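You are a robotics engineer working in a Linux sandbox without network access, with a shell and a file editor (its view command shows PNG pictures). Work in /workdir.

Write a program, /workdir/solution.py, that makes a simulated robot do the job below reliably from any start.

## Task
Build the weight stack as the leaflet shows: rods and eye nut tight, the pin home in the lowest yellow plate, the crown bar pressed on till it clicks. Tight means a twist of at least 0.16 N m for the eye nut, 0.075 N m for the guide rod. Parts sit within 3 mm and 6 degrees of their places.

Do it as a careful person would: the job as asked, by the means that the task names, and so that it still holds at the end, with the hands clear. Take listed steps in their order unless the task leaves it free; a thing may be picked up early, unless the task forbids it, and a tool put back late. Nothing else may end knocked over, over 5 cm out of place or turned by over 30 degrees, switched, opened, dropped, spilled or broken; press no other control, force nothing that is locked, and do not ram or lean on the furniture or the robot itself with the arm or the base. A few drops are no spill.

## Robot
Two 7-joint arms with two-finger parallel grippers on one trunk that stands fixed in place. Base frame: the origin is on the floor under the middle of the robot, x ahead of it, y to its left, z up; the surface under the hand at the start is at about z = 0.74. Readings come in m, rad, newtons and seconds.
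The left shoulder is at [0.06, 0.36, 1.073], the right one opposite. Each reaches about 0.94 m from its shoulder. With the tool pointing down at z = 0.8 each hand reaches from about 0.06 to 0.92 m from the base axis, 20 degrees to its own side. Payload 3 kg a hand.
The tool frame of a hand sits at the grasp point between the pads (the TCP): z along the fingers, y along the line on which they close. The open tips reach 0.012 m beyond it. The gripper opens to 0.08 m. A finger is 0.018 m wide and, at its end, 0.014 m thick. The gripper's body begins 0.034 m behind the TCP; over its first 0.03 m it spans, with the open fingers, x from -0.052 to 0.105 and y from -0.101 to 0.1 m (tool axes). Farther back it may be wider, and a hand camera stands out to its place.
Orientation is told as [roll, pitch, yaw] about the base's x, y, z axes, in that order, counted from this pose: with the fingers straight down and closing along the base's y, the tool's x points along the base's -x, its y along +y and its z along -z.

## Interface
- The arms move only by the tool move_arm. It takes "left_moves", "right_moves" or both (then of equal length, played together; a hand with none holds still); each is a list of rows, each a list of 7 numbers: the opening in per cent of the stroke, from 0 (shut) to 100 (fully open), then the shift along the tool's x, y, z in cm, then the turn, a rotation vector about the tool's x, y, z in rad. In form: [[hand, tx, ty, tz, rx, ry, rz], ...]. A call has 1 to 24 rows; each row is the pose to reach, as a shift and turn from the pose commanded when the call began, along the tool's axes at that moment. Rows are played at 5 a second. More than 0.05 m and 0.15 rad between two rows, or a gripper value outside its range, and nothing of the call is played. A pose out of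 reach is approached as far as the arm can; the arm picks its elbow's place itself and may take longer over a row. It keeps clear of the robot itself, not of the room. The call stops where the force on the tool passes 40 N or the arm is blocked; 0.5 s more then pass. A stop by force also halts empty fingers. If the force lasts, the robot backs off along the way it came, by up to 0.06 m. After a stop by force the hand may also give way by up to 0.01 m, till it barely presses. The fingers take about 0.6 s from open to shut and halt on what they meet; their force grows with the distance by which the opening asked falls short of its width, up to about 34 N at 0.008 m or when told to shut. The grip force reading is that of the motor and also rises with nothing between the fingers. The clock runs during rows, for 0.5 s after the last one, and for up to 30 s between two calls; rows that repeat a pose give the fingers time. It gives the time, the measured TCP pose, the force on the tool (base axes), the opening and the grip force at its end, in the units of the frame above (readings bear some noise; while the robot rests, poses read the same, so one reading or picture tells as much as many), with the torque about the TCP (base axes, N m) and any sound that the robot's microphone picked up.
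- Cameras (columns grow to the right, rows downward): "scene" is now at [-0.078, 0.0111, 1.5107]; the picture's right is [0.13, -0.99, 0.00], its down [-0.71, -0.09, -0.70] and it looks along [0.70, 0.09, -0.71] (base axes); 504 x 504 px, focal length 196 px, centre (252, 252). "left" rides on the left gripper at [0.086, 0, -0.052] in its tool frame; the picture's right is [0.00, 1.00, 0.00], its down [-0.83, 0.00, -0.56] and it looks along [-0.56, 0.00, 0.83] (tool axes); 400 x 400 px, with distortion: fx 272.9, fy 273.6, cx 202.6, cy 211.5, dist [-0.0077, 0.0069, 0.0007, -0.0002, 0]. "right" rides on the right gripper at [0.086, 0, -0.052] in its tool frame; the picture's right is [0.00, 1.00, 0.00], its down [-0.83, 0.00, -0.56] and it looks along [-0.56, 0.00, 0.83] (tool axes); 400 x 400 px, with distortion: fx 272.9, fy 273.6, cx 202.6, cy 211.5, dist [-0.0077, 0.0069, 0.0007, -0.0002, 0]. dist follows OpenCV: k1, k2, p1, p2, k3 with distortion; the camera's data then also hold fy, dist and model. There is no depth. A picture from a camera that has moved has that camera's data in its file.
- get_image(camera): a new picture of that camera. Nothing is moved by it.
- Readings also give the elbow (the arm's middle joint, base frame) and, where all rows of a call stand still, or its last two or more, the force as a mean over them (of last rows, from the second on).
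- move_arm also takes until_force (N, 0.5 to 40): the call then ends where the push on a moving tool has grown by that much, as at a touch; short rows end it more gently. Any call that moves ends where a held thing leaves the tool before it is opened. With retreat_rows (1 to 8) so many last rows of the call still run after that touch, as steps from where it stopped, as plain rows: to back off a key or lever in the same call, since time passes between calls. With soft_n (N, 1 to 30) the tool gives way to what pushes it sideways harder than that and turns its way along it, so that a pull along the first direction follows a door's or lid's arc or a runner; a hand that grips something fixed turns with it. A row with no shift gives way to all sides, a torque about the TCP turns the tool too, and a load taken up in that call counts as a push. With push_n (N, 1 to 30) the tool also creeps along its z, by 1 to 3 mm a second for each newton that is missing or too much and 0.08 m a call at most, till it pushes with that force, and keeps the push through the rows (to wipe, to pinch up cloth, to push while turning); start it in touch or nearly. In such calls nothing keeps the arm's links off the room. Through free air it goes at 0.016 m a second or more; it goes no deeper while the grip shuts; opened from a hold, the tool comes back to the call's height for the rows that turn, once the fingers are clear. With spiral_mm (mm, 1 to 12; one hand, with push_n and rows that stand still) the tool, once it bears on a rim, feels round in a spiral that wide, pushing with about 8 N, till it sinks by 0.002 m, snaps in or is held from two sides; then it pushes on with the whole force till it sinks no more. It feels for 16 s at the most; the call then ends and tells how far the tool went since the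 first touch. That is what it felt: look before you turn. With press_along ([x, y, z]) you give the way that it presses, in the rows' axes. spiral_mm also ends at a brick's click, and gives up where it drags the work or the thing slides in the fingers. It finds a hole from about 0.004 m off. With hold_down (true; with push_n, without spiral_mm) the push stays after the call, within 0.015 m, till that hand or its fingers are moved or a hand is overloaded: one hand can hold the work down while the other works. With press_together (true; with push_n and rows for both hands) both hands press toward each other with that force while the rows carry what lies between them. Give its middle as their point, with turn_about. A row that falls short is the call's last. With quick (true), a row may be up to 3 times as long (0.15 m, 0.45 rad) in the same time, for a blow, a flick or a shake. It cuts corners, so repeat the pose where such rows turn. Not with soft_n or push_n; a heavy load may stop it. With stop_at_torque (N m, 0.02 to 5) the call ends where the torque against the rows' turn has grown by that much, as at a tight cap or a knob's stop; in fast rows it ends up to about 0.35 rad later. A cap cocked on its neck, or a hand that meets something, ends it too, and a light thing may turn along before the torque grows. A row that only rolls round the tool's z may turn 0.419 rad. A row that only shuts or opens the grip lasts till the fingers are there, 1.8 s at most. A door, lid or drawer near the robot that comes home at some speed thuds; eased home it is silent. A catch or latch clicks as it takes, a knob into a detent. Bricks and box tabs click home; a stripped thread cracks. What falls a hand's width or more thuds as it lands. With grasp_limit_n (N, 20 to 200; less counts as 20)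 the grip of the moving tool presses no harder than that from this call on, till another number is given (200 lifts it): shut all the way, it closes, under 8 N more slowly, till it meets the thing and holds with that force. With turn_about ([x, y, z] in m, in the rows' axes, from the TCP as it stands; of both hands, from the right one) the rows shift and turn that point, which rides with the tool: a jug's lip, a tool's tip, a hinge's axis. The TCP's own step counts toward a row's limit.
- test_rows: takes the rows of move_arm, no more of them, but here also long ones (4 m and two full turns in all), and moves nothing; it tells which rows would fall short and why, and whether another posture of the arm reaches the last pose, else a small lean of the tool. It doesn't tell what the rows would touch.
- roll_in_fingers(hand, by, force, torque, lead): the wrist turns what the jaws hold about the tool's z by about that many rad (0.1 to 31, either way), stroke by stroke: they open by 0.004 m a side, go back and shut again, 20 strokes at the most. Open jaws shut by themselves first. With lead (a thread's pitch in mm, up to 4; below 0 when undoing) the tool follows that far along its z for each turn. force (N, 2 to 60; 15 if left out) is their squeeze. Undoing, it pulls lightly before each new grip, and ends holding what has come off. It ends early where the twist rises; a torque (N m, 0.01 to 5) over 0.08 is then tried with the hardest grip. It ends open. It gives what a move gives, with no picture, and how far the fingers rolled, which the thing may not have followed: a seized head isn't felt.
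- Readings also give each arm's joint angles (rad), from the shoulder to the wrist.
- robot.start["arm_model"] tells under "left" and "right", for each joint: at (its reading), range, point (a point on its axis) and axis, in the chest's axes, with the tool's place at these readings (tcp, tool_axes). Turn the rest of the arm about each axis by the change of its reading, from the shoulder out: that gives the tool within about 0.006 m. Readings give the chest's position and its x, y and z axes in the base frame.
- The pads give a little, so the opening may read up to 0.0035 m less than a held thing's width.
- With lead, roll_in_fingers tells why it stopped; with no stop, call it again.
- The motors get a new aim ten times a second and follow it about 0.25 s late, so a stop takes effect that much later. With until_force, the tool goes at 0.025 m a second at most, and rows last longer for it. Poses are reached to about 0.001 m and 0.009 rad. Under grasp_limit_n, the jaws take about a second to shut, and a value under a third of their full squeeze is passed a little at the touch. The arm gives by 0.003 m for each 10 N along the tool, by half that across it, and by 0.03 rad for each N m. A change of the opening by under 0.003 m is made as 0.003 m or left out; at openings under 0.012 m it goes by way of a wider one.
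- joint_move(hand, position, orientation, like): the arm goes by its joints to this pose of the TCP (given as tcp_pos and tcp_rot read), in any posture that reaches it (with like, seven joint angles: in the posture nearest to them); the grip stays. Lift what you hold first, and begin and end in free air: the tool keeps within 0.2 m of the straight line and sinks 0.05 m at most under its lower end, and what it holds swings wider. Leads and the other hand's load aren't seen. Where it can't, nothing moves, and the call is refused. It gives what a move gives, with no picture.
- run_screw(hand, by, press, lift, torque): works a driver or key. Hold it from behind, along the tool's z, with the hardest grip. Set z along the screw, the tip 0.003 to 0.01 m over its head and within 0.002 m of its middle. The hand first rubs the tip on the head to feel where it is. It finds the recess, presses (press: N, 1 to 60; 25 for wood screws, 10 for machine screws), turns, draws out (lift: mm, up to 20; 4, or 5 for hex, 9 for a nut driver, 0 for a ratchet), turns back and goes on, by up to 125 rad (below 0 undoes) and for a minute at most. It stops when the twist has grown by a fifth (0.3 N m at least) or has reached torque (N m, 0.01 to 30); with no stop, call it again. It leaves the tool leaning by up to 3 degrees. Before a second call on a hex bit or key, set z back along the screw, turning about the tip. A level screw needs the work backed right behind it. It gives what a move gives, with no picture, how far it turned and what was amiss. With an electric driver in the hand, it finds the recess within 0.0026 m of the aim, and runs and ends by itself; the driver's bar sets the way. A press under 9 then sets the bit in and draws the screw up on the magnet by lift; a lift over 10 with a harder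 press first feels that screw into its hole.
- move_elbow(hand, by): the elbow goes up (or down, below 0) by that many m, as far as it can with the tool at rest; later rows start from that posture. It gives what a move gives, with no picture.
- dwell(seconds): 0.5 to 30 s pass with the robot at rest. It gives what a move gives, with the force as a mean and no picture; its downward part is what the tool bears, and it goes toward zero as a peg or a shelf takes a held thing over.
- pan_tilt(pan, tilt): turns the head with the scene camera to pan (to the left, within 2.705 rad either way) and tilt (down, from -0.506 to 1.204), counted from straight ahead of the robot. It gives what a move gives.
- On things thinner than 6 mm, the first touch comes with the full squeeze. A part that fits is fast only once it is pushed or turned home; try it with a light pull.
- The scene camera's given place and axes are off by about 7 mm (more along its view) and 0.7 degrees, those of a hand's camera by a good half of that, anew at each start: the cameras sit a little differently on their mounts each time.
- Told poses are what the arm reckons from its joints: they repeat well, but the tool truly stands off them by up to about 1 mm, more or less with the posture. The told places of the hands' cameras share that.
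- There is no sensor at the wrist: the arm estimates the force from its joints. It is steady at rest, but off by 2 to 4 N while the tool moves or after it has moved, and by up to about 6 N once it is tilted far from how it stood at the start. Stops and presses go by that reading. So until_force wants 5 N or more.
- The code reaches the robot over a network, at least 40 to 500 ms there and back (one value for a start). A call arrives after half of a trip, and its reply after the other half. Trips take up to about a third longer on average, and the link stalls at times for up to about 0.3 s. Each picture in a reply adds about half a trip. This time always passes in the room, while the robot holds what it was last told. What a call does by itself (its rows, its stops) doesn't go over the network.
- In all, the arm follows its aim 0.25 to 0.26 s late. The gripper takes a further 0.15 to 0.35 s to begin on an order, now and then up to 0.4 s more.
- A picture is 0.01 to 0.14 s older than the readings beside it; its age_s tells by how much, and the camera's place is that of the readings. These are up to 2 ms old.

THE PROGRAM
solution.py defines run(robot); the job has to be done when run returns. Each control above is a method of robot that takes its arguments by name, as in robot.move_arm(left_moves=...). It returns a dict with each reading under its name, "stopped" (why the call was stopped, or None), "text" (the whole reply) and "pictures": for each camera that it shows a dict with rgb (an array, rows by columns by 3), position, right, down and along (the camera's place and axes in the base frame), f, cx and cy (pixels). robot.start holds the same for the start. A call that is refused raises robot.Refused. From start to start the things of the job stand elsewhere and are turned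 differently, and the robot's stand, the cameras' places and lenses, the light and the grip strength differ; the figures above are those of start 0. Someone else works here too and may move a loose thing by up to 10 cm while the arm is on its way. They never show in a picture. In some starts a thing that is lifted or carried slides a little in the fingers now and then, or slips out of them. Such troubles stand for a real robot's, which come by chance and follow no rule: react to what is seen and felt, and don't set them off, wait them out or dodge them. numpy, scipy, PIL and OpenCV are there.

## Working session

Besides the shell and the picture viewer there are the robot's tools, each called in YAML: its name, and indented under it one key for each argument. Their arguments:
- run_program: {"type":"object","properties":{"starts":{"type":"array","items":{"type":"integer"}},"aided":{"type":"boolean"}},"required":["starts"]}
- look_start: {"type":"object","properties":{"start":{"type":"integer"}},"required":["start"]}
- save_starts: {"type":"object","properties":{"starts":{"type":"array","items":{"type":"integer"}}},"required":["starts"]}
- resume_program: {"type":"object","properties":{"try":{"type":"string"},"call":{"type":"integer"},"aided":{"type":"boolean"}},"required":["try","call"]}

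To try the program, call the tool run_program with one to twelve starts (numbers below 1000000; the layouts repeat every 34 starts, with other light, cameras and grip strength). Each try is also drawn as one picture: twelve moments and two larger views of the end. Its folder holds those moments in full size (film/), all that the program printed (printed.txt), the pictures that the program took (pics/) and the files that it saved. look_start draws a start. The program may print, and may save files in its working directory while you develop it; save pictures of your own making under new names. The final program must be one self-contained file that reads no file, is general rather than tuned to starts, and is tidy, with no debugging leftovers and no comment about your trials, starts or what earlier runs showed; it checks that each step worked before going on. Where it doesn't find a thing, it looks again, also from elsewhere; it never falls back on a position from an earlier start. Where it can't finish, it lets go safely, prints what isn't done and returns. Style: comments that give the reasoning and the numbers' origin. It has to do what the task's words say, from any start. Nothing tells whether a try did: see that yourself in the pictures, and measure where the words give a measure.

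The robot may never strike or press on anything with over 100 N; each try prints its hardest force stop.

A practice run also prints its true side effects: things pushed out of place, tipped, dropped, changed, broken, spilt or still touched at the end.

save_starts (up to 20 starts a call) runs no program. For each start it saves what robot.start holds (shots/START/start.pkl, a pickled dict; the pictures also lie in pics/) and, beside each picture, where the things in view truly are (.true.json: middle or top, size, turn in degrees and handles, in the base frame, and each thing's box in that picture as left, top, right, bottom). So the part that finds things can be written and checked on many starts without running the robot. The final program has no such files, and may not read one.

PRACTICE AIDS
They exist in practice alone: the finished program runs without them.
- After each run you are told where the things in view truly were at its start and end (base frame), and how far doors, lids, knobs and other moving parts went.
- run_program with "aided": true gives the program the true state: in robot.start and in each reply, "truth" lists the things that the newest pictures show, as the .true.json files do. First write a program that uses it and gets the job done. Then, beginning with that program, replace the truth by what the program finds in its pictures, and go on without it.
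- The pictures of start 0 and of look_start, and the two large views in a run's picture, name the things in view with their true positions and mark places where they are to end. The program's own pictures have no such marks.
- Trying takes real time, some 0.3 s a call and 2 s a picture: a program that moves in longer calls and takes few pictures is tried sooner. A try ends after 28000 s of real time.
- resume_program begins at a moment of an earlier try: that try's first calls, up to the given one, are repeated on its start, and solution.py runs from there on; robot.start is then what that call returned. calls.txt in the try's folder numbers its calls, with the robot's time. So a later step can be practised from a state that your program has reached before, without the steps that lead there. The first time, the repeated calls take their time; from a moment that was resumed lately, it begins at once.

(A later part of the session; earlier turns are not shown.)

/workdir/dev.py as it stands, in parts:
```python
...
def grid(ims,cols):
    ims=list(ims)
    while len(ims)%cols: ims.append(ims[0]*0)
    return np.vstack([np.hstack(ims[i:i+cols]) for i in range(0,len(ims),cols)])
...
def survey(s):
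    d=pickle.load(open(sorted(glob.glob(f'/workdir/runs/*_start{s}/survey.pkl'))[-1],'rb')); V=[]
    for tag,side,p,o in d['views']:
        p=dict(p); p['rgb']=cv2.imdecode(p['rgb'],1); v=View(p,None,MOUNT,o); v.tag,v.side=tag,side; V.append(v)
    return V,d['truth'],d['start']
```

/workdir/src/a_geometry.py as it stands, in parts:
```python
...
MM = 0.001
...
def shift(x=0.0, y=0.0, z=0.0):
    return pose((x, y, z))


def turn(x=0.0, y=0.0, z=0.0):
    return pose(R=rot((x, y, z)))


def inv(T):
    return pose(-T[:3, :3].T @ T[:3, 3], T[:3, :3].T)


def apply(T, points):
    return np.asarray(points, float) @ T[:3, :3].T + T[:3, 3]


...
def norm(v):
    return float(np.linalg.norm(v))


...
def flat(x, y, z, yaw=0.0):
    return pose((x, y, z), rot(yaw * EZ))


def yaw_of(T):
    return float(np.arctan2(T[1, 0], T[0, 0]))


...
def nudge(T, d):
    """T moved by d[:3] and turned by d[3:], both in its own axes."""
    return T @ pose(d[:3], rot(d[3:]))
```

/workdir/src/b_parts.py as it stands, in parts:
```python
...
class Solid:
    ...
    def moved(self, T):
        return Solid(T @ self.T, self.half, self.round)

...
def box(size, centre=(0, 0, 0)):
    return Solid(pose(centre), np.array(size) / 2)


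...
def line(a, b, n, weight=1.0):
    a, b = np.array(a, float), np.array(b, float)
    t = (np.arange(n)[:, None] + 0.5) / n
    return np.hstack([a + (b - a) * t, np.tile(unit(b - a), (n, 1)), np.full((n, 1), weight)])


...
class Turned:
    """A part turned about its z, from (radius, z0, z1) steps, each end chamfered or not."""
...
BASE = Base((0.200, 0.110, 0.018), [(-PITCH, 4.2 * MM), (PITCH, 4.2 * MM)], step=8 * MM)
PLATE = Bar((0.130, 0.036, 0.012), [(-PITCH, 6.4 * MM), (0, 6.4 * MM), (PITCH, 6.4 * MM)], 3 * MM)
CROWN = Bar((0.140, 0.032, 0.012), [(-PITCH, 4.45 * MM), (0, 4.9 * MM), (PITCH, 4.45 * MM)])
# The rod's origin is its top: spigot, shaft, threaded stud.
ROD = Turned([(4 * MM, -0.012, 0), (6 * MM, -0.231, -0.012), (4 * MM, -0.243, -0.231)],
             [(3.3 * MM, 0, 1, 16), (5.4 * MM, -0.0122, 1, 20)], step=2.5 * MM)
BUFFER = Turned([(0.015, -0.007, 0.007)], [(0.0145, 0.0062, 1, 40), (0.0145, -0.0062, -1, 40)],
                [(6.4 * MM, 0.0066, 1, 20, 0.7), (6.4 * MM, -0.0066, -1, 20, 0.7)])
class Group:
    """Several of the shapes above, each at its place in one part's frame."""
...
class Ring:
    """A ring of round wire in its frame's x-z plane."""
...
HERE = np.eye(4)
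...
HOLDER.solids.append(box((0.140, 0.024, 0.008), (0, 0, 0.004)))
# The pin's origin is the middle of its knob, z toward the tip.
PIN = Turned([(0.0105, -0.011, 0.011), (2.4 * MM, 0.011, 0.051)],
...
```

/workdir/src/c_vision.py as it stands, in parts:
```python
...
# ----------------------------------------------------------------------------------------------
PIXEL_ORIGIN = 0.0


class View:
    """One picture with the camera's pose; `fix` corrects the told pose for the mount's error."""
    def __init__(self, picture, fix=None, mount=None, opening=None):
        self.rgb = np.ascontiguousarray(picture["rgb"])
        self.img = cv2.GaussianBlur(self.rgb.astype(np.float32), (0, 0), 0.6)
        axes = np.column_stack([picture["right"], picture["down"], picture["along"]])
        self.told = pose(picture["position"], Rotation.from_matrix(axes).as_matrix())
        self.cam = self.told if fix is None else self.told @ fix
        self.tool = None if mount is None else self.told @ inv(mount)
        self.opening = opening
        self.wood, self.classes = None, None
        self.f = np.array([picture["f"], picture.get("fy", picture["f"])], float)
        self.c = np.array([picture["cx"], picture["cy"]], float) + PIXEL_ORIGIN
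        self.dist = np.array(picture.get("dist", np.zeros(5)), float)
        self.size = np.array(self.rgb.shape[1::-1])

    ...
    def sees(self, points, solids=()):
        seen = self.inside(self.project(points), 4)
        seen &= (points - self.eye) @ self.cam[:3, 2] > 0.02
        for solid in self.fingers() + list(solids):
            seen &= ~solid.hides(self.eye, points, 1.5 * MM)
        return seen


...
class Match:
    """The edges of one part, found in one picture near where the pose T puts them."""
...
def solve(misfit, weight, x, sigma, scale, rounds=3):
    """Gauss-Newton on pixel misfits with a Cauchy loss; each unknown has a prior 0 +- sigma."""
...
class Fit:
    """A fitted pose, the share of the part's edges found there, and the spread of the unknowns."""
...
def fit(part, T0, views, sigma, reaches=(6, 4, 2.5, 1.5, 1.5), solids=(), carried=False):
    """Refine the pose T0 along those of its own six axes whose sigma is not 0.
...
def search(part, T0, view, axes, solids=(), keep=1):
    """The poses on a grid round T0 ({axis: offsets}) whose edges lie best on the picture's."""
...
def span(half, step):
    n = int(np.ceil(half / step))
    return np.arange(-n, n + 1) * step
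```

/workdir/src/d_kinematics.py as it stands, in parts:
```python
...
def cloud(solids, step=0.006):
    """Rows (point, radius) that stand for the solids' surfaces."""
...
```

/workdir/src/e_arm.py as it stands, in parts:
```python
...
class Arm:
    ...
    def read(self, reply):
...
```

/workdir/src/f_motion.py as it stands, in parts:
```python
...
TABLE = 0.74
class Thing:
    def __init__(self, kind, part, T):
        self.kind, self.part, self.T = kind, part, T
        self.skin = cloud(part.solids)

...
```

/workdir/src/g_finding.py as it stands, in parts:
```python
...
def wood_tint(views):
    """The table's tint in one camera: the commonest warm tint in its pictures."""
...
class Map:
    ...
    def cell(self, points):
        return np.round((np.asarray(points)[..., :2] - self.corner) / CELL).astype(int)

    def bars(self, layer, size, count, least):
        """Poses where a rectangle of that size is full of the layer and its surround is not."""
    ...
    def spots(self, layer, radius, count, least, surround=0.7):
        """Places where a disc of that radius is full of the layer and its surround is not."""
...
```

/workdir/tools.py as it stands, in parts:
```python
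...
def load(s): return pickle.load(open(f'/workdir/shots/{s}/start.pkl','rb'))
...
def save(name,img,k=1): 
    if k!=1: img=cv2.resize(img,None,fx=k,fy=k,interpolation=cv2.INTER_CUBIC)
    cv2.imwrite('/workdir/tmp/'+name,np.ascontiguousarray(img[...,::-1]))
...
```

```bash
cd /workdir; cat w0.py h0.py exp9.py geo2.py tmp/s9.py tools.py show.py; cat shots/0/pics/000_scene.true.json | head -c 2500; ls shots/0 shots/0/pics
```

```text
# hand-coded world of start 0 (experiments only)
import pickle
START0=pickle.load(open('/workdir/shots/0/start.pkl','rb'))
class Blk:
    def __init__(s,*so): s.solids=list(so)
def world0():
    d=np.radians; W={}
    W['base']=Thing('base',BASE,flat(.61,.11,.749,-np.pi/2))
    for i,y in enumerate((.065,.155)): W[f'rod{i}']=Thing('rod',ROD,flat(.61,y,.990))
    W['holder']=Thing('holder',HOLDER,flat(.745,.475,.74,np.pi/2))
    W['stand']=Thing('stand',STAND,flat(.745,-.245,.74,np.pi/2))
    W['head']=Thing('head',HEAD,flat(.745,-.245,.876,np.pi/2))
    W['leaflet']=Thing('leaflet',Blk(box((0.01,.43,.30))),pose((.955,.089,.87),rot((0,.55,0))))
    W['racks']=Thing('racks',Blk(box((.3,.3,.105))),flat(.66,-.53,.7925))
    W['crown']=Thing('crown',CROWN,flat(.749,.068,.746,d(-70)))
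    W['pin']=Thing('pin',PIN,frame((.7132,.2158,.7505),(np.cos(d(20)),np.sin(d(20)),0),EZ)); W['pin'].T[:3,3]=np.array([.72,.197,.7505])-0.02*W['pin'].T[:3,2]
    W['nut']=Thing('nut',Blk(box((.04,.04,.021))),flat(.84,-.196,.7505))
    for i,(x,y) in enumerate(((.82,.283),(.786,.181),(.794,.346),(.825,-.088))): W[f'buf{i}']=Thing('buffer',BUFFER,flat(x,y,.747))
    for k,L in dict(red=((.566,-.106,-3),(.573,.593,106),(.725,-.1,-91),(.884,.419,112)),yellow=((.602,-.044,2),(.497,.41,-160),(.574,-.264,-159)),green=((.892,.577,33),(.587,-.176,-3),(.696,.326,58))).items():
        for i,(x,y,a) in enumerate(L): W[f'{k}{i}']=Thing(k,PLATE,flat(x,y,.746,d(a)))
    return W
def arms(robot):
    L,R=Arm(robot,'left'),Arm(robot,'right')
    fx=pickle.load(open('/workdir/fix0.pkl','rb'))
    for A in(L,R): A.fix=fx[A.side]; A.chain=Chain(START0,A.side); A.load=[]
    return L,R
def others(W,*ex): return [t for k,t in W.items() if k not in ex]
def travel(A,W,T,ex=(),q=None,twists=(0,),hold=2):
    S=Space(A,others(W,*ex),max(A.grip,A.opening),A.load)
    for qq in ([q] if q is not None else A.chain.postures(T,twists)):
        r=S.route(A.q,qq)
        if r is not None:
            A.play(thinned(A.aim,r+[T])+[T]*hold)
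            if A.reply['stopped'] or 'out of reach' in A.reply['text']: say(A,'TRAVEL PROBLEM')
            return True
    print('no route',A.side,T[:3,3],S.clearance(A.q)); raise SystemExit
def grasps(t,opening):
    for yaw in ([yaw_of(t.T),yaw_of(t.T)+np.pi] if t.kind!='buffer' else np.arange(12)*np.pi/6):
      for pitch in (0,-.2,-.35,.2,.35,.5,.65):
        for off in ((0,-.025,.025,-.05,.05) if t.kind not in('buffer','pin') else (0,)):
            z=TABLE+.0025+.012*np.cos(pitch)+.009*abs(np.sin(pitch))
            yield tool_pose((t.p[0]+off*np.cos(yaw),t.p[1]+off*np.sin(yaw),z),yaw,pitch),abs(pitch)+10*abs(off)
def plan(arms_,W,name,opening,cands):
    SS={A:(Space(A,others(W,name),opening),Space(A,others(W),opening)) for A in arms_}
    for G,cost in sorted(cands,key=lambda g:g[1]):
        for A in sorted(arms_,key=lambda A:-A.sign*(G[1,3]-.05)):
            S,S2=SS[A]
            if S.hand(G)<0: continue
            for q in A.chain.postures(G):
                up=S.straight(q,shift(z=.04)@G) if S.clearance(q)>=0 else None
                if up is not None and S2.route(A.q,up) is not None: return A,G,up,cost
    print('no grasp',name); raise SystemExit
def pick(arms_,W,name,opening,grip,cands=None):
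    t=W[name]; A,G,up,cost=plan(arms_,W,name,opening,cands or grasps(t,opening))
    A.grip=opening
    travel(A,W,shift(z=.04)@G,q=up); A.ease(G)
    A.jaws(grip); A.held=inv(A.T)@t.T; W.pop(name); A.thing=t; A.cost=cost
    A.go(shift(z=.04)@G,step=.02,hold=2); A.load=[s.moved(A.held) for s in t.part.solids]
    print('pick',name,A.side,round(cost,2),A.opening,A.reply[A.side+'_grasp_force'],A.force)
    if A.opening<0.01:
        print('LOST',name); A.load=[]; A.grip=.08; A.by((0,0,.08),hold=3); refind(A,t); W[name]=t; return pick(arms_,W,name,opening,grip,cands)
    return A
def put(A,W,name,x,y,yaw=None):
    t=A.thing
    c=[flat(x,y,t.p[2]+.002,a)@pose(R=t.T[:3,:3])@inv(A.held) for a in (np.arange(24)*np.pi/12 if yaw is None else [yaw])]
    G=min(c,key=lambda T:T[0,0]); travel(A,W,shift(z=.04)@G); A.ease(G); t.T=shift(z=-.002)@A.T@A.held; W[name]=t
    A.jaws(A.opening+.015); A.load=[]; A.by((0,0,.04))
def park(A,W): travel(A,W,tool_pose((.38,A.sign*.42,1.08)))
def over(A,W,target):
    c=[target@turn(z=a)@inv(A.held) for a in (0,np.pi)]
    return max(c,key=lambda T:T[1,0]*A.sign)
def side_pose(B,z):
    s=B.sign; t=np.radians(15); return frame((.6095,.111+s*.058,z),np.array([0,-s*np.cos(t),-np.sin(t)]),EZ)
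def assist(A,B,W,z_end):
    H=side_pose(B,.963); s=B.sign
    B.grip=.05; travel(B,W,shift(y=s*.09)@H)
    O=over(A,W,flat(.6095,.111,1.003,np.pi/2)); travel(A,W,shift(z=.02)@O); A.ease(O); A.settle(O)
    down(A,shift(z=-.044)@O)
    B.go(H,step=.015); B.jaws(0)
    A.jaws(.05); A.load=[]; A.by((0,0,.08))
    B.ease(side_pose(B,z_end)); B.jaws(.05); print('  assist',B.side,B.force,'thud' in B.reply['text']); B.by((0,s*.05,.02))
    park(A,W); park(B,W)
def buffer_on(A,W,y):
    Os=[flat(.61,y,1.003,a)@inv(A.held) for a in np.arange(24)*np.pi/12]
    O=max(Os,key=lambda T:-T[0,0])
    travel(A,W,shift(z=.02)@O); A.ease(O); A.settle(O)
    A.by((0,0,-.04),step=.004,until_force=6); A.jaws(.04); A.load=[]; A.by((0,0,.07)); park(A,W)

def refind(A,t):
    c=[x for x in A.robot.get_image(camera=A.side)['truth'] if t.kind in x['name']]
    x=min(c,key=lambda x:norm(np.array(x['centre'])-t.p)); t.T=flat(*x['centre'],np.radians(x['yaw'])); print('refound',x['centre'],x['yaw'],x['tilt'])

def down(A,T):
    for k in range(4):
        if A.go(pose(np.r_[A.aim[:2,3],T[2,3]],A.aim[:3,:3]),step=.0025,until_force=5): return
        t0=A.reply['t']; A.play([A.aim]*2,push_n=6,spiral_mm=2.5); say(A,'spiral %.1f'%(A.reply['t']-t0))
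    raise SystemExit
def drag(A,W,name,far=.05):
    t=W[name]; u=unit((t.p-A.chain.points[1])*(1,1,0)); a=np.arctan2(u[1],u[0]); S=Space(A,others(W,name),0)
    for yaw,p in((a+np.pi,.55),):
        G=tool_pose((*t.p[:2],.752+.012*np.cos(p)+.009*abs(np.sin(p))),yaw,p); G=shift(*(-.02*t.T[:3,0]))@G; Q=A.chain.postures(G)
        if Q and S.straight(Q[0],pose(-far*u)@G) is not None: break
    else: print('no drag'); raise SystemExit
    A.grip=0; travel(A,W,shift(z=.04)@G); A.ease(shift(z=.005)@G); A.by((0,0,-.012),step=.0015,until_force=5); say(A,'touch')
    A.by(-far*u,step=.005,hold=2,push_n=8,press_along=[float(v) for v in -A.aim[2,:3]]); say(A,'dragged'); A.by((0,0,.06)); A.grip=.08; A.by((0,0,.04),hold=3); refind(A,t)
def camera_at(eye,target,yaw):
    z=unit(np.array(target)-eye); C=frame(eye,z,EX)
    x=rot(yaw*EZ)@EY
    return frame(eye,z,x)@inv(MOUNT)
def run(robot):
    L,R=Arm(robot,'left'),Arm(robot,'right'); out=[]; tr={}
    def snap(A,tag):
        r=robot.get_image(camera=A.side); p=dict(r['pictures'][A.side]); p['rgb']=cv2.imencode('.png',p['rgb'])[1]
        out.append((tag,A.side,p,A.opening))
        for x in r['truth']: tr[(x['name'],tuple(np.round(x['centre'],2)))]=x
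    for A in(L,R):
        A.chain=Chain(robot.start,A.side); A.go(pose(np.r_[A.T[:2,3],1.08],A.T[:3,:3]))
    for A in(L,R): A.go(tool_pose((.38,A.sign*.42,1.08)))
    for A,ys in((L,(.66,.47,.28,.09)),(R,(-.54,-.39,-.24,-.07))):
        for x,pitch,yy in((.49,.3,ys),(.73,.15,ys[::-1])):
            for y in yy:
                A.go(tool_pose((x-.25*max(0,abs(y-A.sign*.36)-.15),y,1.07),0,pitch),hold=3); snap(A,'survey')
        A.go(tool_pose((.38,A.sign*.42,1.08)))
    b=[x for x in tr.values() if 'head plate' in x['name']][0]; c=np.array([b['centre'][0]-.135,b['centre'][1]+.355,.749])
    for A in(L,R):
        A.go(tool_pose((c[0]-.1,c[1],1.08)))
        for yaw,zen,far in((0,.3,.30),(-1.6,.55,.26),(-.9,.9,.30),(0,.75,.22),(.5,.3,.26),(1.0,.75,.28)):
            yaw*=A.sign
            eye=c+far*(np.cos(zen)*EZ-np.sin(zen)*(rot(yaw*EZ)@EX))
            T=camera_at(eye,c+.03*(rot(yaw*EZ)@EX),yaw)
            if not A.chain.postures(T): print('skip',A.side,yaw); continue
            A.go(T,hold=3); snap(A,'base')
        A.go(tool_pose((c[0]-.1,c[1],1.08))); A.go(tool_pose((.38,A.sign*.42,1.08)))
    pickle.dump(dict(views=out,truth=list(tr.values()),start={k:v for k,v in robot.start.items() if k!='pictures'}),open('survey.pkl','wb'))
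exec(open('dev.py').read())
log=pickle.load(open('runs/006_start0/log.pkl','rb'))
MOUNT=pose((0.0864,0,-0.0521),rot((-0.4676,-0.4676,1.5196)))
TB=flat(.61,.11,.749,-np.pi/2)
known=[(BASE,TB),(PLATE,flat(.602,-.044,.746,np.radians(2))),(PLATE,flat(.696,.326,.746,np.radians(58))),(CROWN,flat(.749,.068,.746,np.radians(-70))),(PLATE,flat(.566,-.106,.746,np.radians(-3)))]
res={}
for arm in('left','right'):
  E=[e for e in log if e['arm']==arm][:18 if arm=='left' else 11]
  for mode in ('cam','tool'):
    views=[View(e['pic'],None,MOUNT,0.08) for e in E]
    if mode=='tool':
        for v,e in zip(views,E):
            v.tool=pose(e['st'][arm+'_tcp_pos'],Rotation.from_euler('xyz',e['st'][arm+'_tcp_rot']).as_matrix()@DOWN); v.told=v.cam=v.tool@MOUNT
    # per view base pose
    Ts=[]
    for v in views[:11]:
        T=search(BASE,TB,v,{0:span(.012,.0015),1:span(.012,.0015)})[0]
        f=fit(BASE,T,[v],[.01,.01,.01,.02,.02,.02]); Ts.append(f.T)
    def mis(x):
        return np.concatenate([((inv(nudge(TB,[x[6],x[7],x[8],0,0,x[9]]))@nudge(v.told,x[:6])@inv(v.told)@T)-np.eye(4))[:3].__mul__([.1,.1,.1,1]).ravel()*1000 for v,T in zip(views,Ts)])
    x,_=solve(mis,np.ones(11*12),np.zeros(10),[.01]*10,1.,8)
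    x=np.r_[x[:6],np.zeros(4*len(known))]; 
    def obj(x,i): return nudge(known[i][1],[x[6+4*i],x[7+4*i],x[8],0,0,x[9+4*i]])
    for reach in (6,4,3,2,1.5,1.5):
        for v in views: v.cam=nudge(v.told,x[:6])
        ms=[(i,Match(known[i][0],obj(x,i),v,reach,[s.moved(T) for j,(p,T) in enumerate(known) if j!=i for s in p.solids])) for v in views for i in range(len(known))]
        ms=[(i,m) for i,m in ms if m.count>10]
        f=lambda x:np.concatenate([m.misfit(obj(x,i),nudge(m.view.told,x[:6])) for i,m in ms])
        w=np.concatenate([m.weight for i,m in ms])
        x,cov=solve(f,w,x,[.01]*len(x),reach/3)
    r=f(x); print(arm,mode,x*1000,'med',np.median(np.abs(r[w>.5])))
    for v in views: v.cam=nudge(v.told,x[:6])
    print(np.array([(lambda f:[*((inv(obj(x,0))@f.T)[:3,3]*1000),f.share])(fit(BASE,obj(x,0),[v],[.01,.01,0,0,0,.02])) for v in views[:11]]).T.round(2))
    if mode=='cam':
        res[arm]=nudge(np.eye(4),x[:6])
        if arm=='left': save('a.png',grid([draw(views[k],[(p,obj(x,i)) for i,(p,_) in enumerate(known)],k=2) for k in (2,8,12,16)],2))
pickle.dump(res,open('fix0.pkl','wb'))
exec(open('dev.py').read())
ims=[]
for s in map(int,sys.argv[1:]):
    V,tr,st=survey(s); t0=time.time()
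    for side in('left','right'):
        w=wood_tint([v for v in V[:16] if v.side==side])
        for v in V: 
            if v.side==side: v.wood=w
    M=Map(V[:16],.752); print(time.time()-t0,w)
    pal=np.array([[60,0,60],[195,0,0],[195,255,0],[0,220,0],[0,60,195],[-60,60,60],[130,130,130],[0,60,0]],float)
    im=np.clip(M.share@pal,0,255)+ (M.seen<.02)[...,None]*np.array([0,0,80])
    ims.append(np.clip(im,0,255).astype('u1')[::-1,::-1])
save('a.png',grid(ims,3))
import pickle, json, numpy as np, cv2, glob
def load(s): return pickle.load(open(f'/workdir/shots/{s}/start.pkl','rb'))
def truth(s): return json.load(open(f'/workdir/shots/{s}/pics/000_scene.true.json'))['things']
def save(name,img,k=1): 
    if k!=1: img=cv2.resize(img,None,fx=k,fy=k,interpolation=cv2.INTER_CUBIC)
    cv2.imwrite('/workdir/tmp/'+name,np.ascontiguousarray(img[...,::-1]))
def ortho(p, z=0.74, x0=0.25,x1=1.05,y0=-0.8,y1=0.8,res=0.002):
    xs=np.arange(x1,x0,-res); ys=np.arange(y1,y0,-res)
    X,Y=np.meshgrid(xs,ys,indexing='ij')
    P=np.stack([X,Y,np.full_like(X,z)],-1)-p['position']
    d=P@p['along']; u=P@p['right']/d; v=P@p['down']/d
    mu=p['cx']+p['f']*u; mv=p['cy']+p.get('fy',p['f'])*v
    mu[d<0]=-10
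    return cv2.remap(p['rgb'],mu.astype('f4'),mv.astype('f4'),cv2.INTER_CUBIC)
def ray(p,u,v):
    d=p['along']+p['right']*(u-p['cx'])/p['f']+p['down']*(v-p['cy'])/p.get('fy',p['f'])
    return d/np.linalg.norm(d)
def onz(p,u,v,z):
    d=ray(p,u,v); return p['position']+d*(z-p['position'][2])/d[2]
exec(open('/workdir/dev.py').read())
run=int(sys.argv[1]); cols=int(sys.argv[2]); k=float(sys.argv[3]); ims=[]
for a in sys.argv[4:]:
    for i in (range(int(a.split('-')[0]),int(a.split('-')[1])+1) if '-' in a else [int(a)]):
        try: v=rview(run,i)
        except FileNotFoundError: continue
        im=cv2.resize(np.ascontiguousarray(v.rgb[::-1,::-1]),None,fx=k,fy=k,interpolation=cv2.INTER_CUBIC if k>=1 else cv2.INTER_AREA); cv2.putText(im,f'{i}{v.side[0]}',(3,16),0,.6,(255,0,0),2); ims.append(im)
save('a.png',grid(ims,cols))
{"time_s": 0.0, "things": [{"name": "red stack plate", "centre": [0.884, 0.419, 0.746], "size": [0.13, 0.036, 0.012], "yaw": 112.0, "tilt": 0, "foot_top_z": [0.74, 0.752]}, {"name": "red stack plate", "centre": [0.566, -0.106, 0.746], "size": [0.13, 0.036, 0.012], "yaw": -3.0, "tilt": 0, "foot_top_z": [0.74, 0.752], "box": [289, 260, 298, 283]}, {"name": "red stack plate", "centre": [0.573, 0.593, 0.746], "size": [0.13, 0.036, 0.012], "yaw": 106.0, "tilt": 0, "foot_top_z": [0.74, 0.752], "box": [145, 253, 172, 262]}, {"name": "red stack plate", "centre": [0.725, -0.1, 0.746], "size": [0.13, 0.036, 0.012], "yaw": -91.0, "tilt": 0, "foot_top_z": [0.74, 0.752], "box": [279, 245, 304, 253]}, {"name": "yellow stack plate", "centre": [0.602, -0.044, 0.746], "size": [0.13, 0.036, 0.012], "yaw": 2.0, "tilt": 0, "foot_top_z": [0.74, 0.752], "box": [277, 255, 285, 276]}, {"name": "yellow stack plate", "centre": [0.497, 0.41, 0.746], "size": [0.13, 0.036, 0.012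], "yaw": -160.0, "tilt": 0, "foot_top_z": [0.74, 0.752], "box": [183, 261, 191, 284]}, {"name": "yellow stack plate", "centre": [0.574, -0.264, 0.746], "size": [0.13, 0.036, 0.012], "yaw": -159.0, "tilt": 0, "foot_top_z": [0.74, 0.752], "box": [317, 262, 337, 285]}, {"name": "green stack plate", "centre": [0.892, 0.577, 0.746], "size": [0.13, 0.036, 0.012], "yaw": 33.0, "tilt": 0, "foot_top_z": [0.74, 0.752], "box": [181, 215, 189, 228]}, {"name": "green stack plate", "centre": [0.587, -0.176, 0.746], "size": [0.13, 0.036, 0.012], "yaw": -3.0, "tilt": 0, "foot_top_z": [0.74, 0.752], "box": [304, 259, 312, 281]}, {"name": "green stack plate", "centre": [0.696, 0.326, 0.746], "size": [0.13, 0.036, 0.012], "yaw": 58.0, "tilt": 0, "foot_top_z": [0.74, 0.752], "box": [204, 239, 225, 253]}, {"name": "head plate", "centre": [0.745, -0.245, 0.82], "size": [0.13, 0.036, 0.15], "yaw": -90.0, "tilt": 0, "foot_top_z": [0.745, 0.895], "box": [311, 229, 337, 234]}, {"name": "selector pin", "centre": [0.72, 0.197, 0.751], "size": [0.021, 0.021, 0.062], "yaw": -70.0, "tilt": 91, "foot_top_z": [0.738, 0.763]}, {"name": "rubber buffer", "centre": [0.82, 0.283, 0.747], "size": [0.03, 0.03, 0.014], "yaw": 45.0, "tilt": 0, "foot_top_z": [0.74, 0.754]}, {"name": "rubber buffer", "centre": [0.786, 0.181, 0.747], "size": [0.03, 0.03, 0.014], "yaw": -82.0, "tilt": 0, "foot_top_z": [0.74, 0.754]}, {"name": "rubber buffer", "centre": [0.794, 0.346, 0.747], "size": [0.03, 0.03, 0.014], "yaw": -66.0, "tilt": 0, "foot_top_z": [0.74, 0.754]shots/0:
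pics
start.pkl

shots/0/pics:
000_left.json
000_left.png
000_left.true.json
000_right.json
000_right.png
000_right.true.json
000_scene.json
000_scene.png
000_scene.true.json
```

View /workdir/start0/pics/000_scene.png

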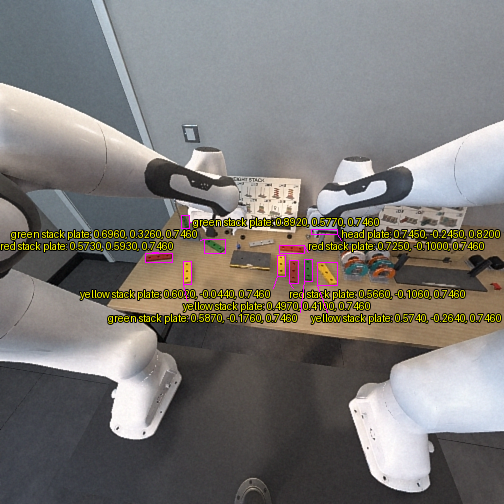

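```bash
cd /workdir; cat > tmp/t1.py <<'EOF'
exec(open('dev.py').read())
V,tr,st=survey(0)
for x in tr: print(x['name'],x['centre'],x['size'],x['yaw'],x['tilt'],x['foot_top_z'],[k for k in x if k not in('name','centre','size','yaw','tilt','foot_top_z','box')])
print(st.keys())
save('a.png',grid([np.ascontiguousarray(v.rgb[::-1,::-1]) for v in V[:16]],4))
EOF
python3 tmp/t1.py
```

```text
red stack plate [0.884, 0.419, 0.746] [0.13, 0.036, 0.012] 112.0 0 [0.74, 0.752] []
red stack plate [0.566, -0.106, 0.746] [0.13, 0.036, 0.012] -3.0 0 [0.74, 0.752] []
red stack plate [0.573, 0.593, 0.746] [0.13, 0.036, 0.012] 106.0 0 [0.74, 0.752] []
red stack plate [0.725, -0.1, 0.746] [0.13, 0.036, 0.012] -91.0 0 [0.74, 0.752] []
yellow stack plate [0.602, -0.044, 0.746] [0.13, 0.036, 0.012] 2.0 0 [0.74, 0.752] []
yellow stack plate [0.497, 0.41, 0.746] [0.13, 0.036, 0.012] -160.0 0 [0.74, 0.752] []
yellow stack plate [0.574, -0.264, 0.746] [0.13, 0.036, 0.012] -159.0 0 [0.74, 0.752] []
green stack plate [0.892, 0.577, 0.746] [0.13, 0.036, 0.012] 33.0 0 [0.74, 0.752] []
green stack plate [0.587, -0.176, 0.746] [0.13, 0.036, 0.012] -3.0 0 [0.74, 0.752] []
green stack plate [0.696, 0.326, 0.746] [0.13, 0.036, 0.012] 58.0 0 [0.74, 0.752] []
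head plate [0.745, -0.245, 0.82] [0.13, 0.036, 0.15] -90.0 0 [0.745, 0.895] []
rubber buffer [0.82, 0.283, 0.747] [0.03, 0.03, 0.014] 45.0 0 [0.74, 0.754] []
rubber buffer [0.825, -0.088, 0.747] [0.03, 0.03, 0.014] -178.0 0 [0.74, 0.754] []
eye nut [0.84, -0.196, 0.748] [0.036, 0.021, 0.046] 84.0 104 [0.732, 0.763] []
crown bar [0.749, 0.068, 0.746] [0.14, 0.032, 0.012] -70.0 0 [0.74, 0.752] []
guide rod [0.745, 0.505, 0.873] [0.012, 0.012, 0.243] -90.0 0 [0.752, 0.995] []
selector pin [0.72, 0.197, 0.751] [0.021, 0.021, 0.062] -70.0 91 [0.738, 0.763] []
rubber buffer [0.794, 0.346, 0.747] [0.03, 0.03, 0.014] -66.0 0 [0.74, 0.754] []
rubber buffer [0.786, 0.181, 0.747] [0.03, 0.03, 0.014] -82.0 0 [0.74, 0.754] []
guide rod [0.745, 0.445, 0.873] [0.012, 0.012, 0.243] -90.0 0 [0.752, 0.995] []
orange eighth-kilo plate [0.565, -0.507, 0.788] [0.088, 0.088, 0.004] -90.0 90 [0.742, 0.834] []
dict_keys(['stopped', 'text', 't', 'left_tcp_pos', 'left_tcp_rot', 'left_force', 'left_wrist_torque', 'left_gripper_width', 'left_grasp_force', 'left_joint angles', 'left_elbow', 'right_tcp_pos', 'right_tcp_rot', 'right_force', 'right_wrist_torque', 'right_gripper_width', 'right_grasp_force', 'right_joint angles', 'right_elbow', 'chest position', 'chest axes', 'head pan, tilt', 'truth', 'arm_model'])
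```

View /workdir/tmp/a.png

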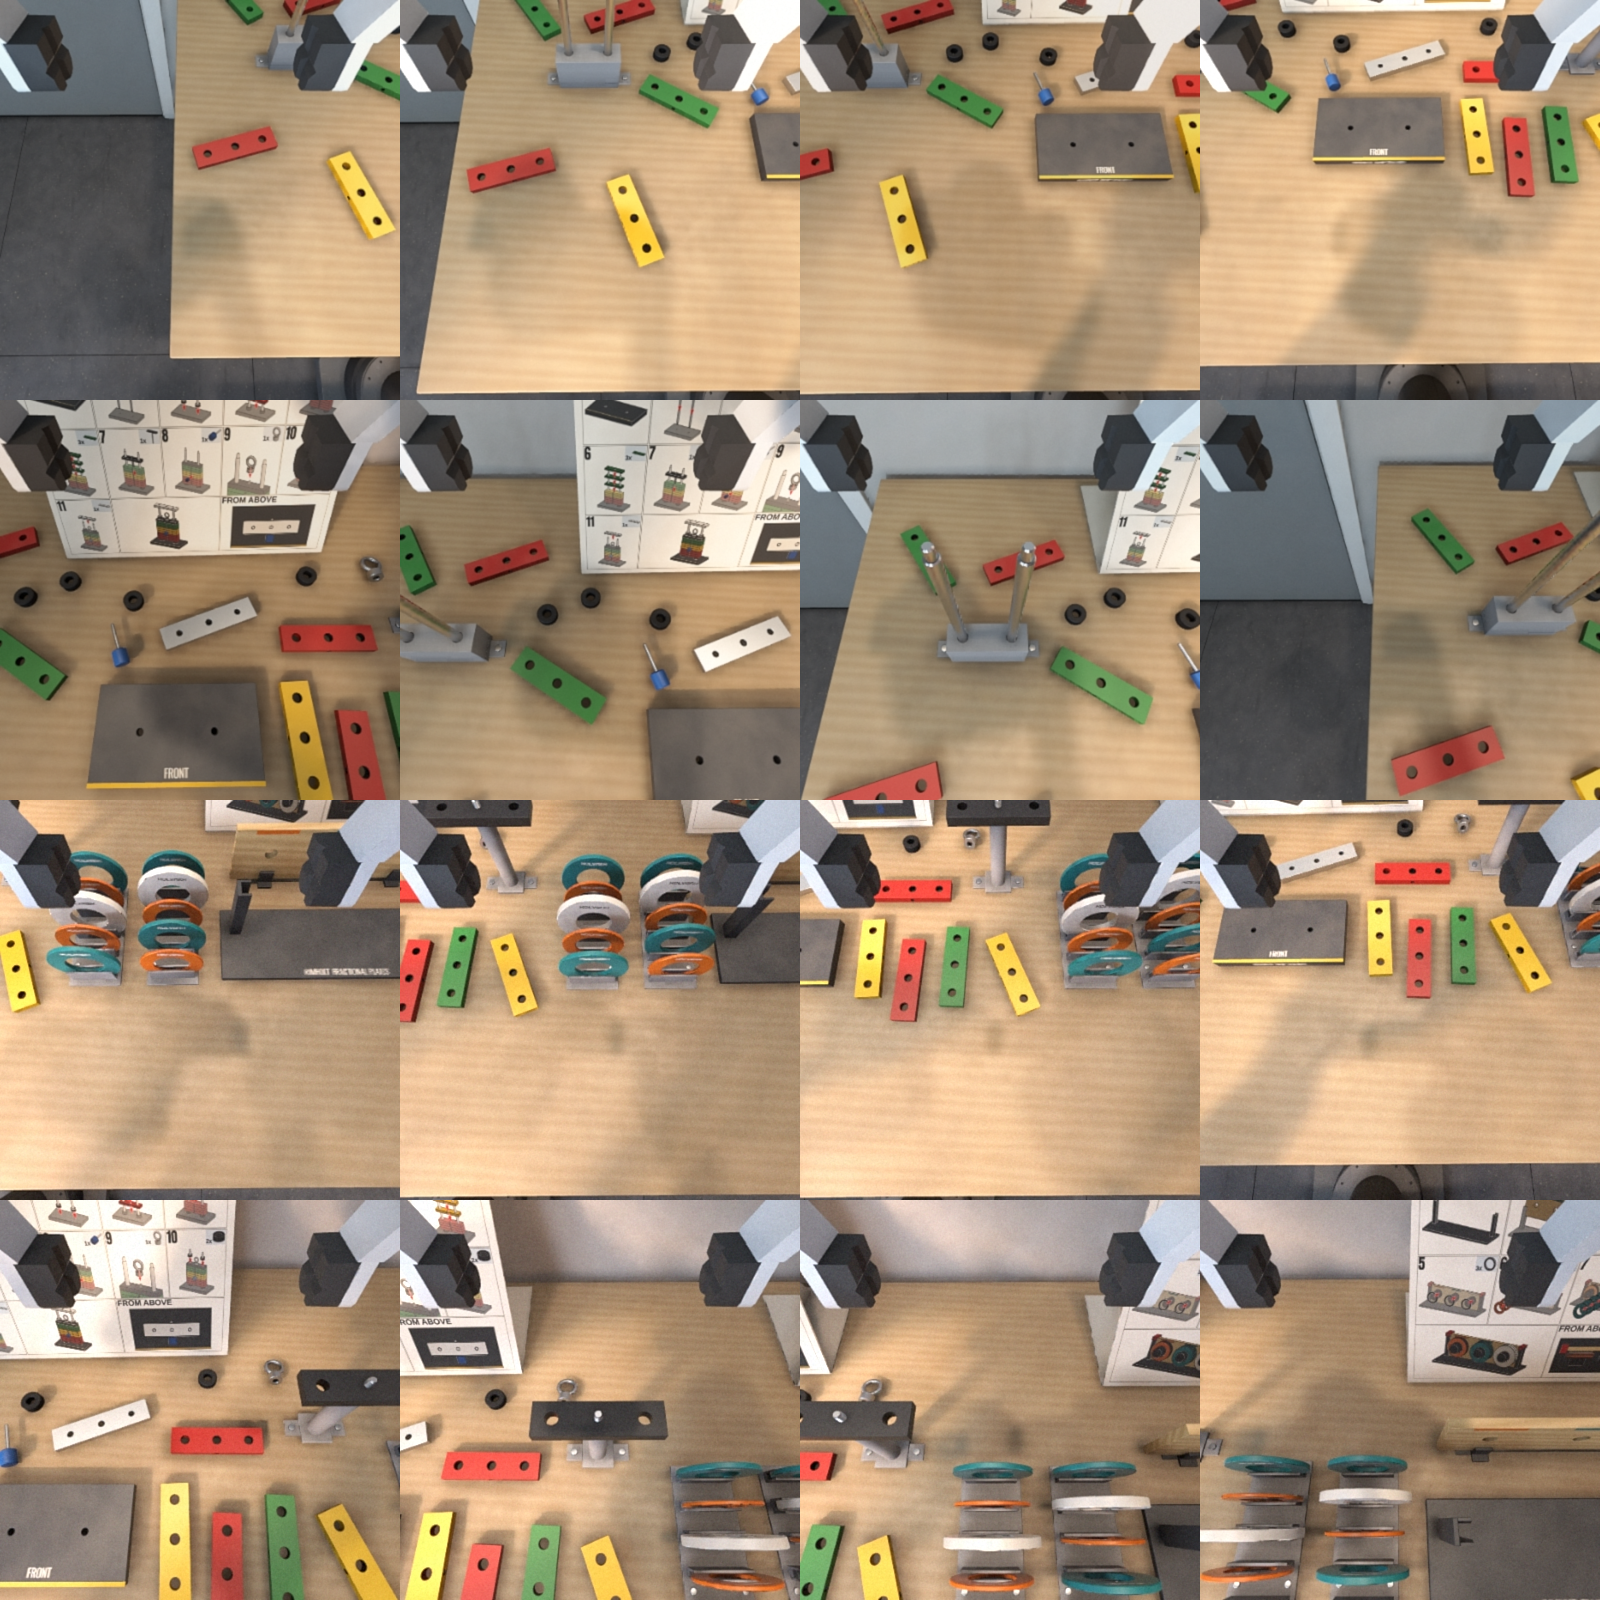

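```bash
cd /workdir; python3 - <<'EOF'
import re
s=open('src/b_parts.py').read()
i=s.index("# The pin's origin")
s=s[:i]+'''# Pin and nut have their frames as they lie, like the bars: z up, x along them, origin where they
# are gripped. The pin's x runs from the middle of its knob to its tip.
PIN_TIP = 0.051
PIN = Group((Turned([(0.0105, -0.011, 0.011), (2.4 * MM, 0.011, PIN_TIP)],
                    [(0.0102, 0.011, 1, 24), (0.0102, -0.011, -1, 24)]), turn(y=np.pi / 2)))
# The nut rests on its collar and the top of its ring, 14 degrees from level. MOUTH is the mouth of
# its thread, z toward the ring and y square to the ring's plane.
RING_AT = 0.030
MOUTH = turn(y=np.radians(104)) @ turn(z=np.pi / 2) @ shift(z=-0.0075)
NUT = Group((Turned([(0.010, 0, 0.015)], [(9.5 * MM, 0, -1, 24)], [(4 * MM, 0, -1, 12, 1.0)]), MOUTH),
            (Ring(0.013, 3 * MM), MOUTH @ shift(z=RING_AT)))
NUT.bulk = NUT.solids + [box((0.032, 0.006, 0.032), (0, 0, RING_AT)).moved(MOUTH)]
'''
s=s.replace("(4 * MM, -0.243, -0.231)]","(4 * MM, -0.243, -0.231)]")
open('src/b_parts.py','w').write(s)
s=open('src/f_motion.py').read()
s=s.replace("cloud(part.solids)","cloud(getattr(part, \"bulk\", part.solids))")
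open('src/f_motion.py','w').write(s)
EOF
cat > tmp/t2.py <<'EOF'
exec(open('dev.py').read())
KINDS={'red':(PLATE,.006,RED),'yellow':(PLATE,.006,YELLOW),'green':(PLATE,.006,GREEN),'crown':(CROWN,.006,PALE),'buffer':(BUFFER,.007,DARK),'pin':(PIN,.0105,BLUE),'nut':(NUT,.0115,GREY)}
def best_views(views,p,n=3,solids=()):
    pts=p+0.02*np.array([[0,0,0],[1,0,0],[-1,0,0],[0,1,0],[0,-1,0]])
    ok=[v for v in views if v.sees(pts,solids).sum()>=4]
    return sorted(ok,key=lambda v:norm(v.eye-p))[:n]
def tr_of(tr,k): return [x for x in tr if {'pin':'selector','nut':'eye nut','head':'head pl'}.get(k,k+' stack' if k in('red','yellow','green') else k) in x['name']]
if __name__=='__main__':
  for s in map(int,sys.argv[1:]):
    V,tr,st=survey(s); t0=time.time(); V=V[:16]
    for side in('left','right'):
        w=wood_tint([v for v in V if v.side==side])
        for v in V: 
            if v.side==side: v.wood=w
    M=Map(V,.752); print('start',s)
    for k,(part,z,c) in KINDS.items():
        lay=M.share[...,c]
        if k=='nut': continue
        if k in('buffer','pin'): C=[flat(*p) for p in M.spots(lay,.014 if k=='buffer' else .011,7 if k=='buffer' else 3,.25)]
        else: C=M.bars(lay,part.size,6,.25)
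        o=[]
        for T in C:
            T[2,3]=TABLE+z; vs=best_views(V,T[:3,3])
            if k=='pin': f=max((fit(part,T@turn(z=a),vs,[.005,.005,0,0,0,.2],(4,2,1.5)) for a in np.arange(16)*np.pi/8),key=lambda f:f.share)
            else: f=fit(part,T,vs,[.005,.005,0,0,0,.1*(k!='buffer')],(5,3,1.5))
            d=min([norm(np.array(x['centre'][:2])-(f.T@shift(x=.02*(k=='pin')))[:2,3]) for x in tr_of(tr,k)]+[9])
            o.append(f'{f.share:.2f}/{len(vs)}/{d*1000:.0f}')
        print(' ',k,len(tr_of(tr,k)),*o,end=';')
    print(round(time.time()-t0,1))
EOF
python3 tmp/t2.py 0 3 5 9 12 13 17 22 24 30 31 32
```

```text
start 0
  red 4 0.58/3/5 0.83/3/8 0.65/3/9 0.71/3/5 0.22/3/31 0.18/3/36;  yellow 3 0.48/3/4 0.72/3/8 0.66/3/9 0.17/3/36 0.25/3/33 0.24/3/68;  green 3 0.59/3/6 0.86/3/8 0.52/3/9 0.22/3/44 0.21/3/27;  crown 1 0.60/3/4 0.43/3/702 0.34/3/661 0.42/3/289 0.49/3/212 0.44/2/580;Traceback (most recent call last):
  File "/workdir/tmp/t2.py", line 25, in <module>
    else: f=fit(part,T,vs,[.005,.005,0,0,0,.1*(k!='buffer')],(5,3,1.5))
            ~~~^^^^^^^^^^^^^^^^^^^^^^^^^^^^^^^^^^^^^^^^^^^^^^^^^^^^^^^^
  File "/workdir/src/c_vision.py", line 181, in fit
    weight = np.concatenate([m.weight for m in matches])
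ValueError: need at least one array to concatenate
```

```bash
cd /workdir; python3 - <<'EOF'
s=open('src/c_vision.py').read()
s=s.replace("""        weight = np.concatenate([m.weight for m in matches])
        if len(weight) < 8:""","""        weight = np.concatenate([m.weight for m in matches] + [[]])
        if len(weight) < 8:""")
s=s.replace('PIXEL_ORIGIN = 0.0\n\n\n','').replace(' + PIXEL_ORIGIN','')
s+='''

def calibrate(views, base):
    """The error of a hand camera's mount, and the base plate's pose, from views of it all round.

    A wrong mount moves the plate differently in each view, which tells the two apart.
    """
    near = {0: span(0.014, 1.5 * MM), 1: span(0.014, 1.5 * MM)}
    for view in views:
        view.cam = view.told
    alone = [fit(BASE, search(BASE, base, v, near)[0], [v], [0.01] * 3 + [0.02] * 3) for v in views]
    good = [(v, f.T) for v, f in zip(views, alone) if f.share > 0.5]
    if len(good) < 4:
        return None

    def place(x):
        return nudge(base, (*x[6:9], 0, 0, x[9]))

    def disagreement(x):
        gaps = [inv(place(x)) @ nudge(v.told, x[:6]) @ inv(v.told) @ T - HERE for v, T in good]
        return np.concatenate([(gap[:3] * (100, 100, 100, 1000)).ravel() for gap in gaps])

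    def misfit(x):
        return np.concatenate([m.misfit(place(x), nudge(m.view.told, x[:6])) for m in matches])

    sigma = [0.01] * 8 + [0.3 * MM, 0.03]  # the table's height is known
    x, _ = solve(disagreement, np.ones(12 * len(good)), np.zeros(10), sigma, 1.0, 8)
    for reach in (4, 3, 2, 1.5, 1.5):
        for view in views:
            view.cam = nudge(view.told, x[:6])
        matches = [Match(BASE, place(x), v, reach) for v in views]
        x, _ = solve(misfit, np.concatenate([m.weight for m in matches]), x, sigma, reach / 3)
    return nudge(HERE, x[:6]), Fit(place(x), sum(m.hits for m in matches) / sum(m.total for m in matches))
'''
open('src/c_vision.py','w').write(s)
EOF
cat > tmp/t3.py <<'EOF'
exec(open('tmp/t2.py').read().split("if __name__")[0])
out={}
for s in (0,3,5,9,12,13,17,22,24,30,31,32):
    V,tr,st=survey(s); t0=time.time()
    for side in('left','right'):
        w=wood_tint([v for v in V[:16] if v.side==side])
        for v in V: 
            if v.side==side: v.wood=w
    M=Map(V[:16],.758)
    o=[]
    for T in M.bars(M.share[...,GREY],BASE.size,3,.3):
        T[2,3]=.749
        for a in(0,np.pi):
            P=T@turn(z=a); vs=best_views(V[:16],T[:3,3])
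            c=M.cell(apply(P,line((-.09,-.052,0),(.09,-.052,0),20)[:,:3])); lay=cv2.dilate(M.share[...,YELLOW],np.ones((7,7))); c=np.clip(c,0,np.array(lay.shape)-1)
            o.append((lay[c[:,0],c[:,1]].mean(),P))
    o.sort(key=lambda x:-x[0]); h=tr_of(tr,'head')[0]['centre']; B=np.array([h[0]-.135,h[1]+.355,.749])
    print(s,np.round([x[0] for x in o],2),end=' '); out[s]={}
    for side in('left','right'):
        fx,f=calibrate([v for v in V[16:] if v.side==side],o[0][1]); out[s][side]=(fx,f.T)
        print('|',((f.T[:3,3]-B)*1000).round(1),round(np.degrees(yaw_of(f.T)),2),round(f.share,2),end=' ')
    print(round(time.time()-t0,1))
pickle.dump(out,open('tmp/cal.pkl','wb'))
EOF
python3 tmp/t3.py
```

```text
0 [0.4 0.  0.  0.  0.  0. ] | [ 0.  -0.1  0.3] -89.68 0.92 | [-1.1  0.9 -0.3] -90.03 0.95 1.3
3 [0.75 0.   0.   0.   0.   0.  ] | [-0.8  0.3  0.1] -89.87 0.94 | [-1.1  0.8  0.1] -89.9 0.94 1.2
5 [0.58 0.   0.   0.   0.   0.  ] | [ 0.2  0.5 -0. ] -90.03 0.93 | [-0.9  0.3 -0. ] -90.17 0.94 1.2
9 [0.98 0.   0.   0.   0.   0.  ] | [-1.4  0.7 -0.1] -90.2 0.93 | [ 0.3 -0.2 -0.3] -89.97 0.94 1.1
12 [0.81 0.   0.   0.   0.   0.  ] | [0.4 0.5 0.8] -90.02 0.93 | [-0.3 -0.7 -0.7] -90.26 0.94 1.1
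13 [0.55 0.   0.   0.   0.   0.  ] | [-1.4  0.6  0. ] -89.91 0.94 | [0.1 0.4 0.2] -90.13 0.95 1.1
17 [0.97 0.   0.   0.   0.   0.  ] | [ 0.1 -0.7 -0. ] -89.82 0.94 | [-0.9  0.7 -0.5] -90.04 0.93 1.1
22 [0.24 0.   0.   0.   0.   0.  ] | [-0.8  0.9  0.7] -90.01 0.95 | [-0.1 -0.4  0.1] -90.0 0.92 1.2
24 [0.66 0.   0.   0.   0.   0.  ] | [1.3 1.  0.5] -90.07 0.92 | [-0.5  1.1 -0.1] -90.17 0.92 1.2
30 [0.74 0.   0.   0.   0.   0.  ] | [0.6 0.2 0.4] -89.99 0.93 | [-0.8  0.7 -0. ] -90.0 0.91 1.2
31 [0.78 0.   0.   0.   0.   0.  ] | [-0.7  0.7  0.5] -90.0 0.93 | [ 0.  -0.6 -0.1] -89.84 0.95 1.3
32 [0.46 0.   0.   0.   0.   0.  ] | [0.1 0.3 0.3] -89.88 0.93 | [-0.5 -0.1 -0.3] -90.04 0.95 1.3
```

```bash
cd /workdir; cat >> dev.py <<'EOF'
def calibrated(s):
    V,tr,st=survey(s); cal=pickle.load(open('/workdir/tmp/cal.pkl','rb'))[s]
    for side in('left','right'):
        w=wood_tint([v for v in V[:16] if v.side==side])
        for v in V:
            if v.side==side: v.wood=w; v.cam=v.told@cal[side][0]
    return V,tr,st,cal
def tr_of(tr,k): return [x for x in tr if {'pin':'selector','nut':'eye nut','head':'head pl'}.get(k,k+' stack' if k in('red','yellow','green') else k) in x['name']]
SURVEYS=(0,3,5,9,12,13,17,22,24,30,31,32)
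EOF
python3 - <<'EOF'
s=open('/workdir/tmp/t2.py').read()
a=s.index("    V,tr,st=survey(s)"); b=s.index("    M=Map")
s=s[:a]+"    V,tr,st,cal=calibrated(s); t0=time.time(); V=V[:16]\n"+s[b:]
s=s.replace("o.append(f'{f.share:.2f}/{len(vs)}/{d*1000:.0f}')","o.append((f.share,d,len(vs)))")
s=s.replace("print(' ',k,len(tr_of(tr,k)),*o,end=';')","g=[x for x in o if x[1]<.006]; b=[x for x in o if x[1]>=.006]; print(f'{k} {len(g)}/{len(tr_of(tr,k))} {min([x[0] for x in g]+[9]):.2f}>{max([x[0] for x in b]+[0]):.2f} e{max([x[1] for x in g]+[0])*1000:.0f}',end='; ')")
s=s.replace("print('start',s)","print(s,end=' ')")
open('/workdir/tmp/t2.py','w').write(s)
EOF
python3 tmp/t2.py 0 3 5 9 12 13 17 22 24 30 31 32
```

```text
0 red 4/4 0.78>0.28 e2; yellow 3/3 0.78>0.32 e1; green 3/3 0.81>0.29 e1; crown 1/1 0.86>0.46 e1; buffer 4/4 0.96>0.36 e1; pin 1/1 0.76>0.00 e1; 2.0
3 red 4/4 0.89>0.28 e2; yellow 3/3 0.92>0.31 e2; green 3/3 0.96>0.30 e1; crown 0/0 9.00>0.83 e0; buffer 4/4 0.95>0.41 e2; pin 1/1 0.68>0.42 e2; 2.2
5 red 4/4 0.94>0.33 e1; yellow 3/3 0.90>0.38 e1; green 3/3 0.99>0.31 e1; crown 0/0 9.00>0.94 e0; buffer 4/4 0.97>0.26 e1; pin 1/1 0.68>0.00 e1; 2.0
9 red 4/4 0.78>0.16 e2; yellow 3/3 0.82>0.33 e1; green 3/3 0.75>0.32 e2; crown 0/0 9.00>0.89 e0; buffer 4/4 0.71>0.25 e2; pin 1/1 0.72>0.00 e1; 2.0
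12 red 4/4 0.92>0.22 e3; yellow 3/3 0.96>0.36 e1; green 3/3 0.87>0.31 e1; crown 1/1 0.85>0.48 e0; buffer 4/4 0.95>0.39 e1; pin 1/1 0.70>0.00 e1; 2.0
13 red 4/4 0.99>0.41 e2; yellow 3/3 0.56>0.34 e2; green 3/3 0.94>0.00 e3; crown 1/1 0.95>0.53 e1; buffer 4/4 0.95>0.31 e2; pin 1/1 0.90>0.36 e1; 2.2
17 red 4/4 0.93>0.25 e1; yellow 3/3 0.91>0.24 e1; green 3/3 0.95>0.00 e1; crown 0/0 9.00>0.79 e0; buffer 4/4 0.94>0.30 e1; pin 1/1 0.81>0.00 e1; 2.0
22 red 4/4 0.93>0.31 e2; yellow 3/3 0.98>0.28 e1; green 3/3 0.87>0.00 e2; crown 1/1 0.97>0.39 e1; buffer 4/4 0.71>0.23 e1; pin 1/1 0.85>0.00 e0; 2.0
24 red 4/4 0.42>0.28 e2; yellow 3/3 0.88>0.29 e2; green 3/3 0.86>0.27 e2; crown 1/1 0.81>0.50 e2; buffer 4/4 0.87>0.37 e1; pin 1/1 0.82>0.00 e2; 2.1
30 red 4/4 0.93>0.27 e1; yellow 3/3 0.90>0.32 e1; green 3/3 0.92>0.23 e1; crown 0/0 9.00>0.89 e0; buffer 4/4 0.96>0.32 e1; pin 1/1 0.80>0.00 e0; 2.0
31 red 4/4 0.92>0.36 e1; yellow 3/3 0.89>0.28 e1; green 3/3 0.85>0.30 e1; crown 1/1 0.93>0.46 e0; buffer 4/4 0.66>0.30 e1; pin 1/1 0.82>0.00 e0; 2.1
32 red 4/4 0.91>0.28 e1; yellow 3/3 0.88>0.33 e1; green 3/3 0.85>0.27 e1; crown 0/0 9.00>0.83 e0; buffer 4/4 0.91>0.31 e1; pin 1/1 0.67>0.00 e2; 2.1
```

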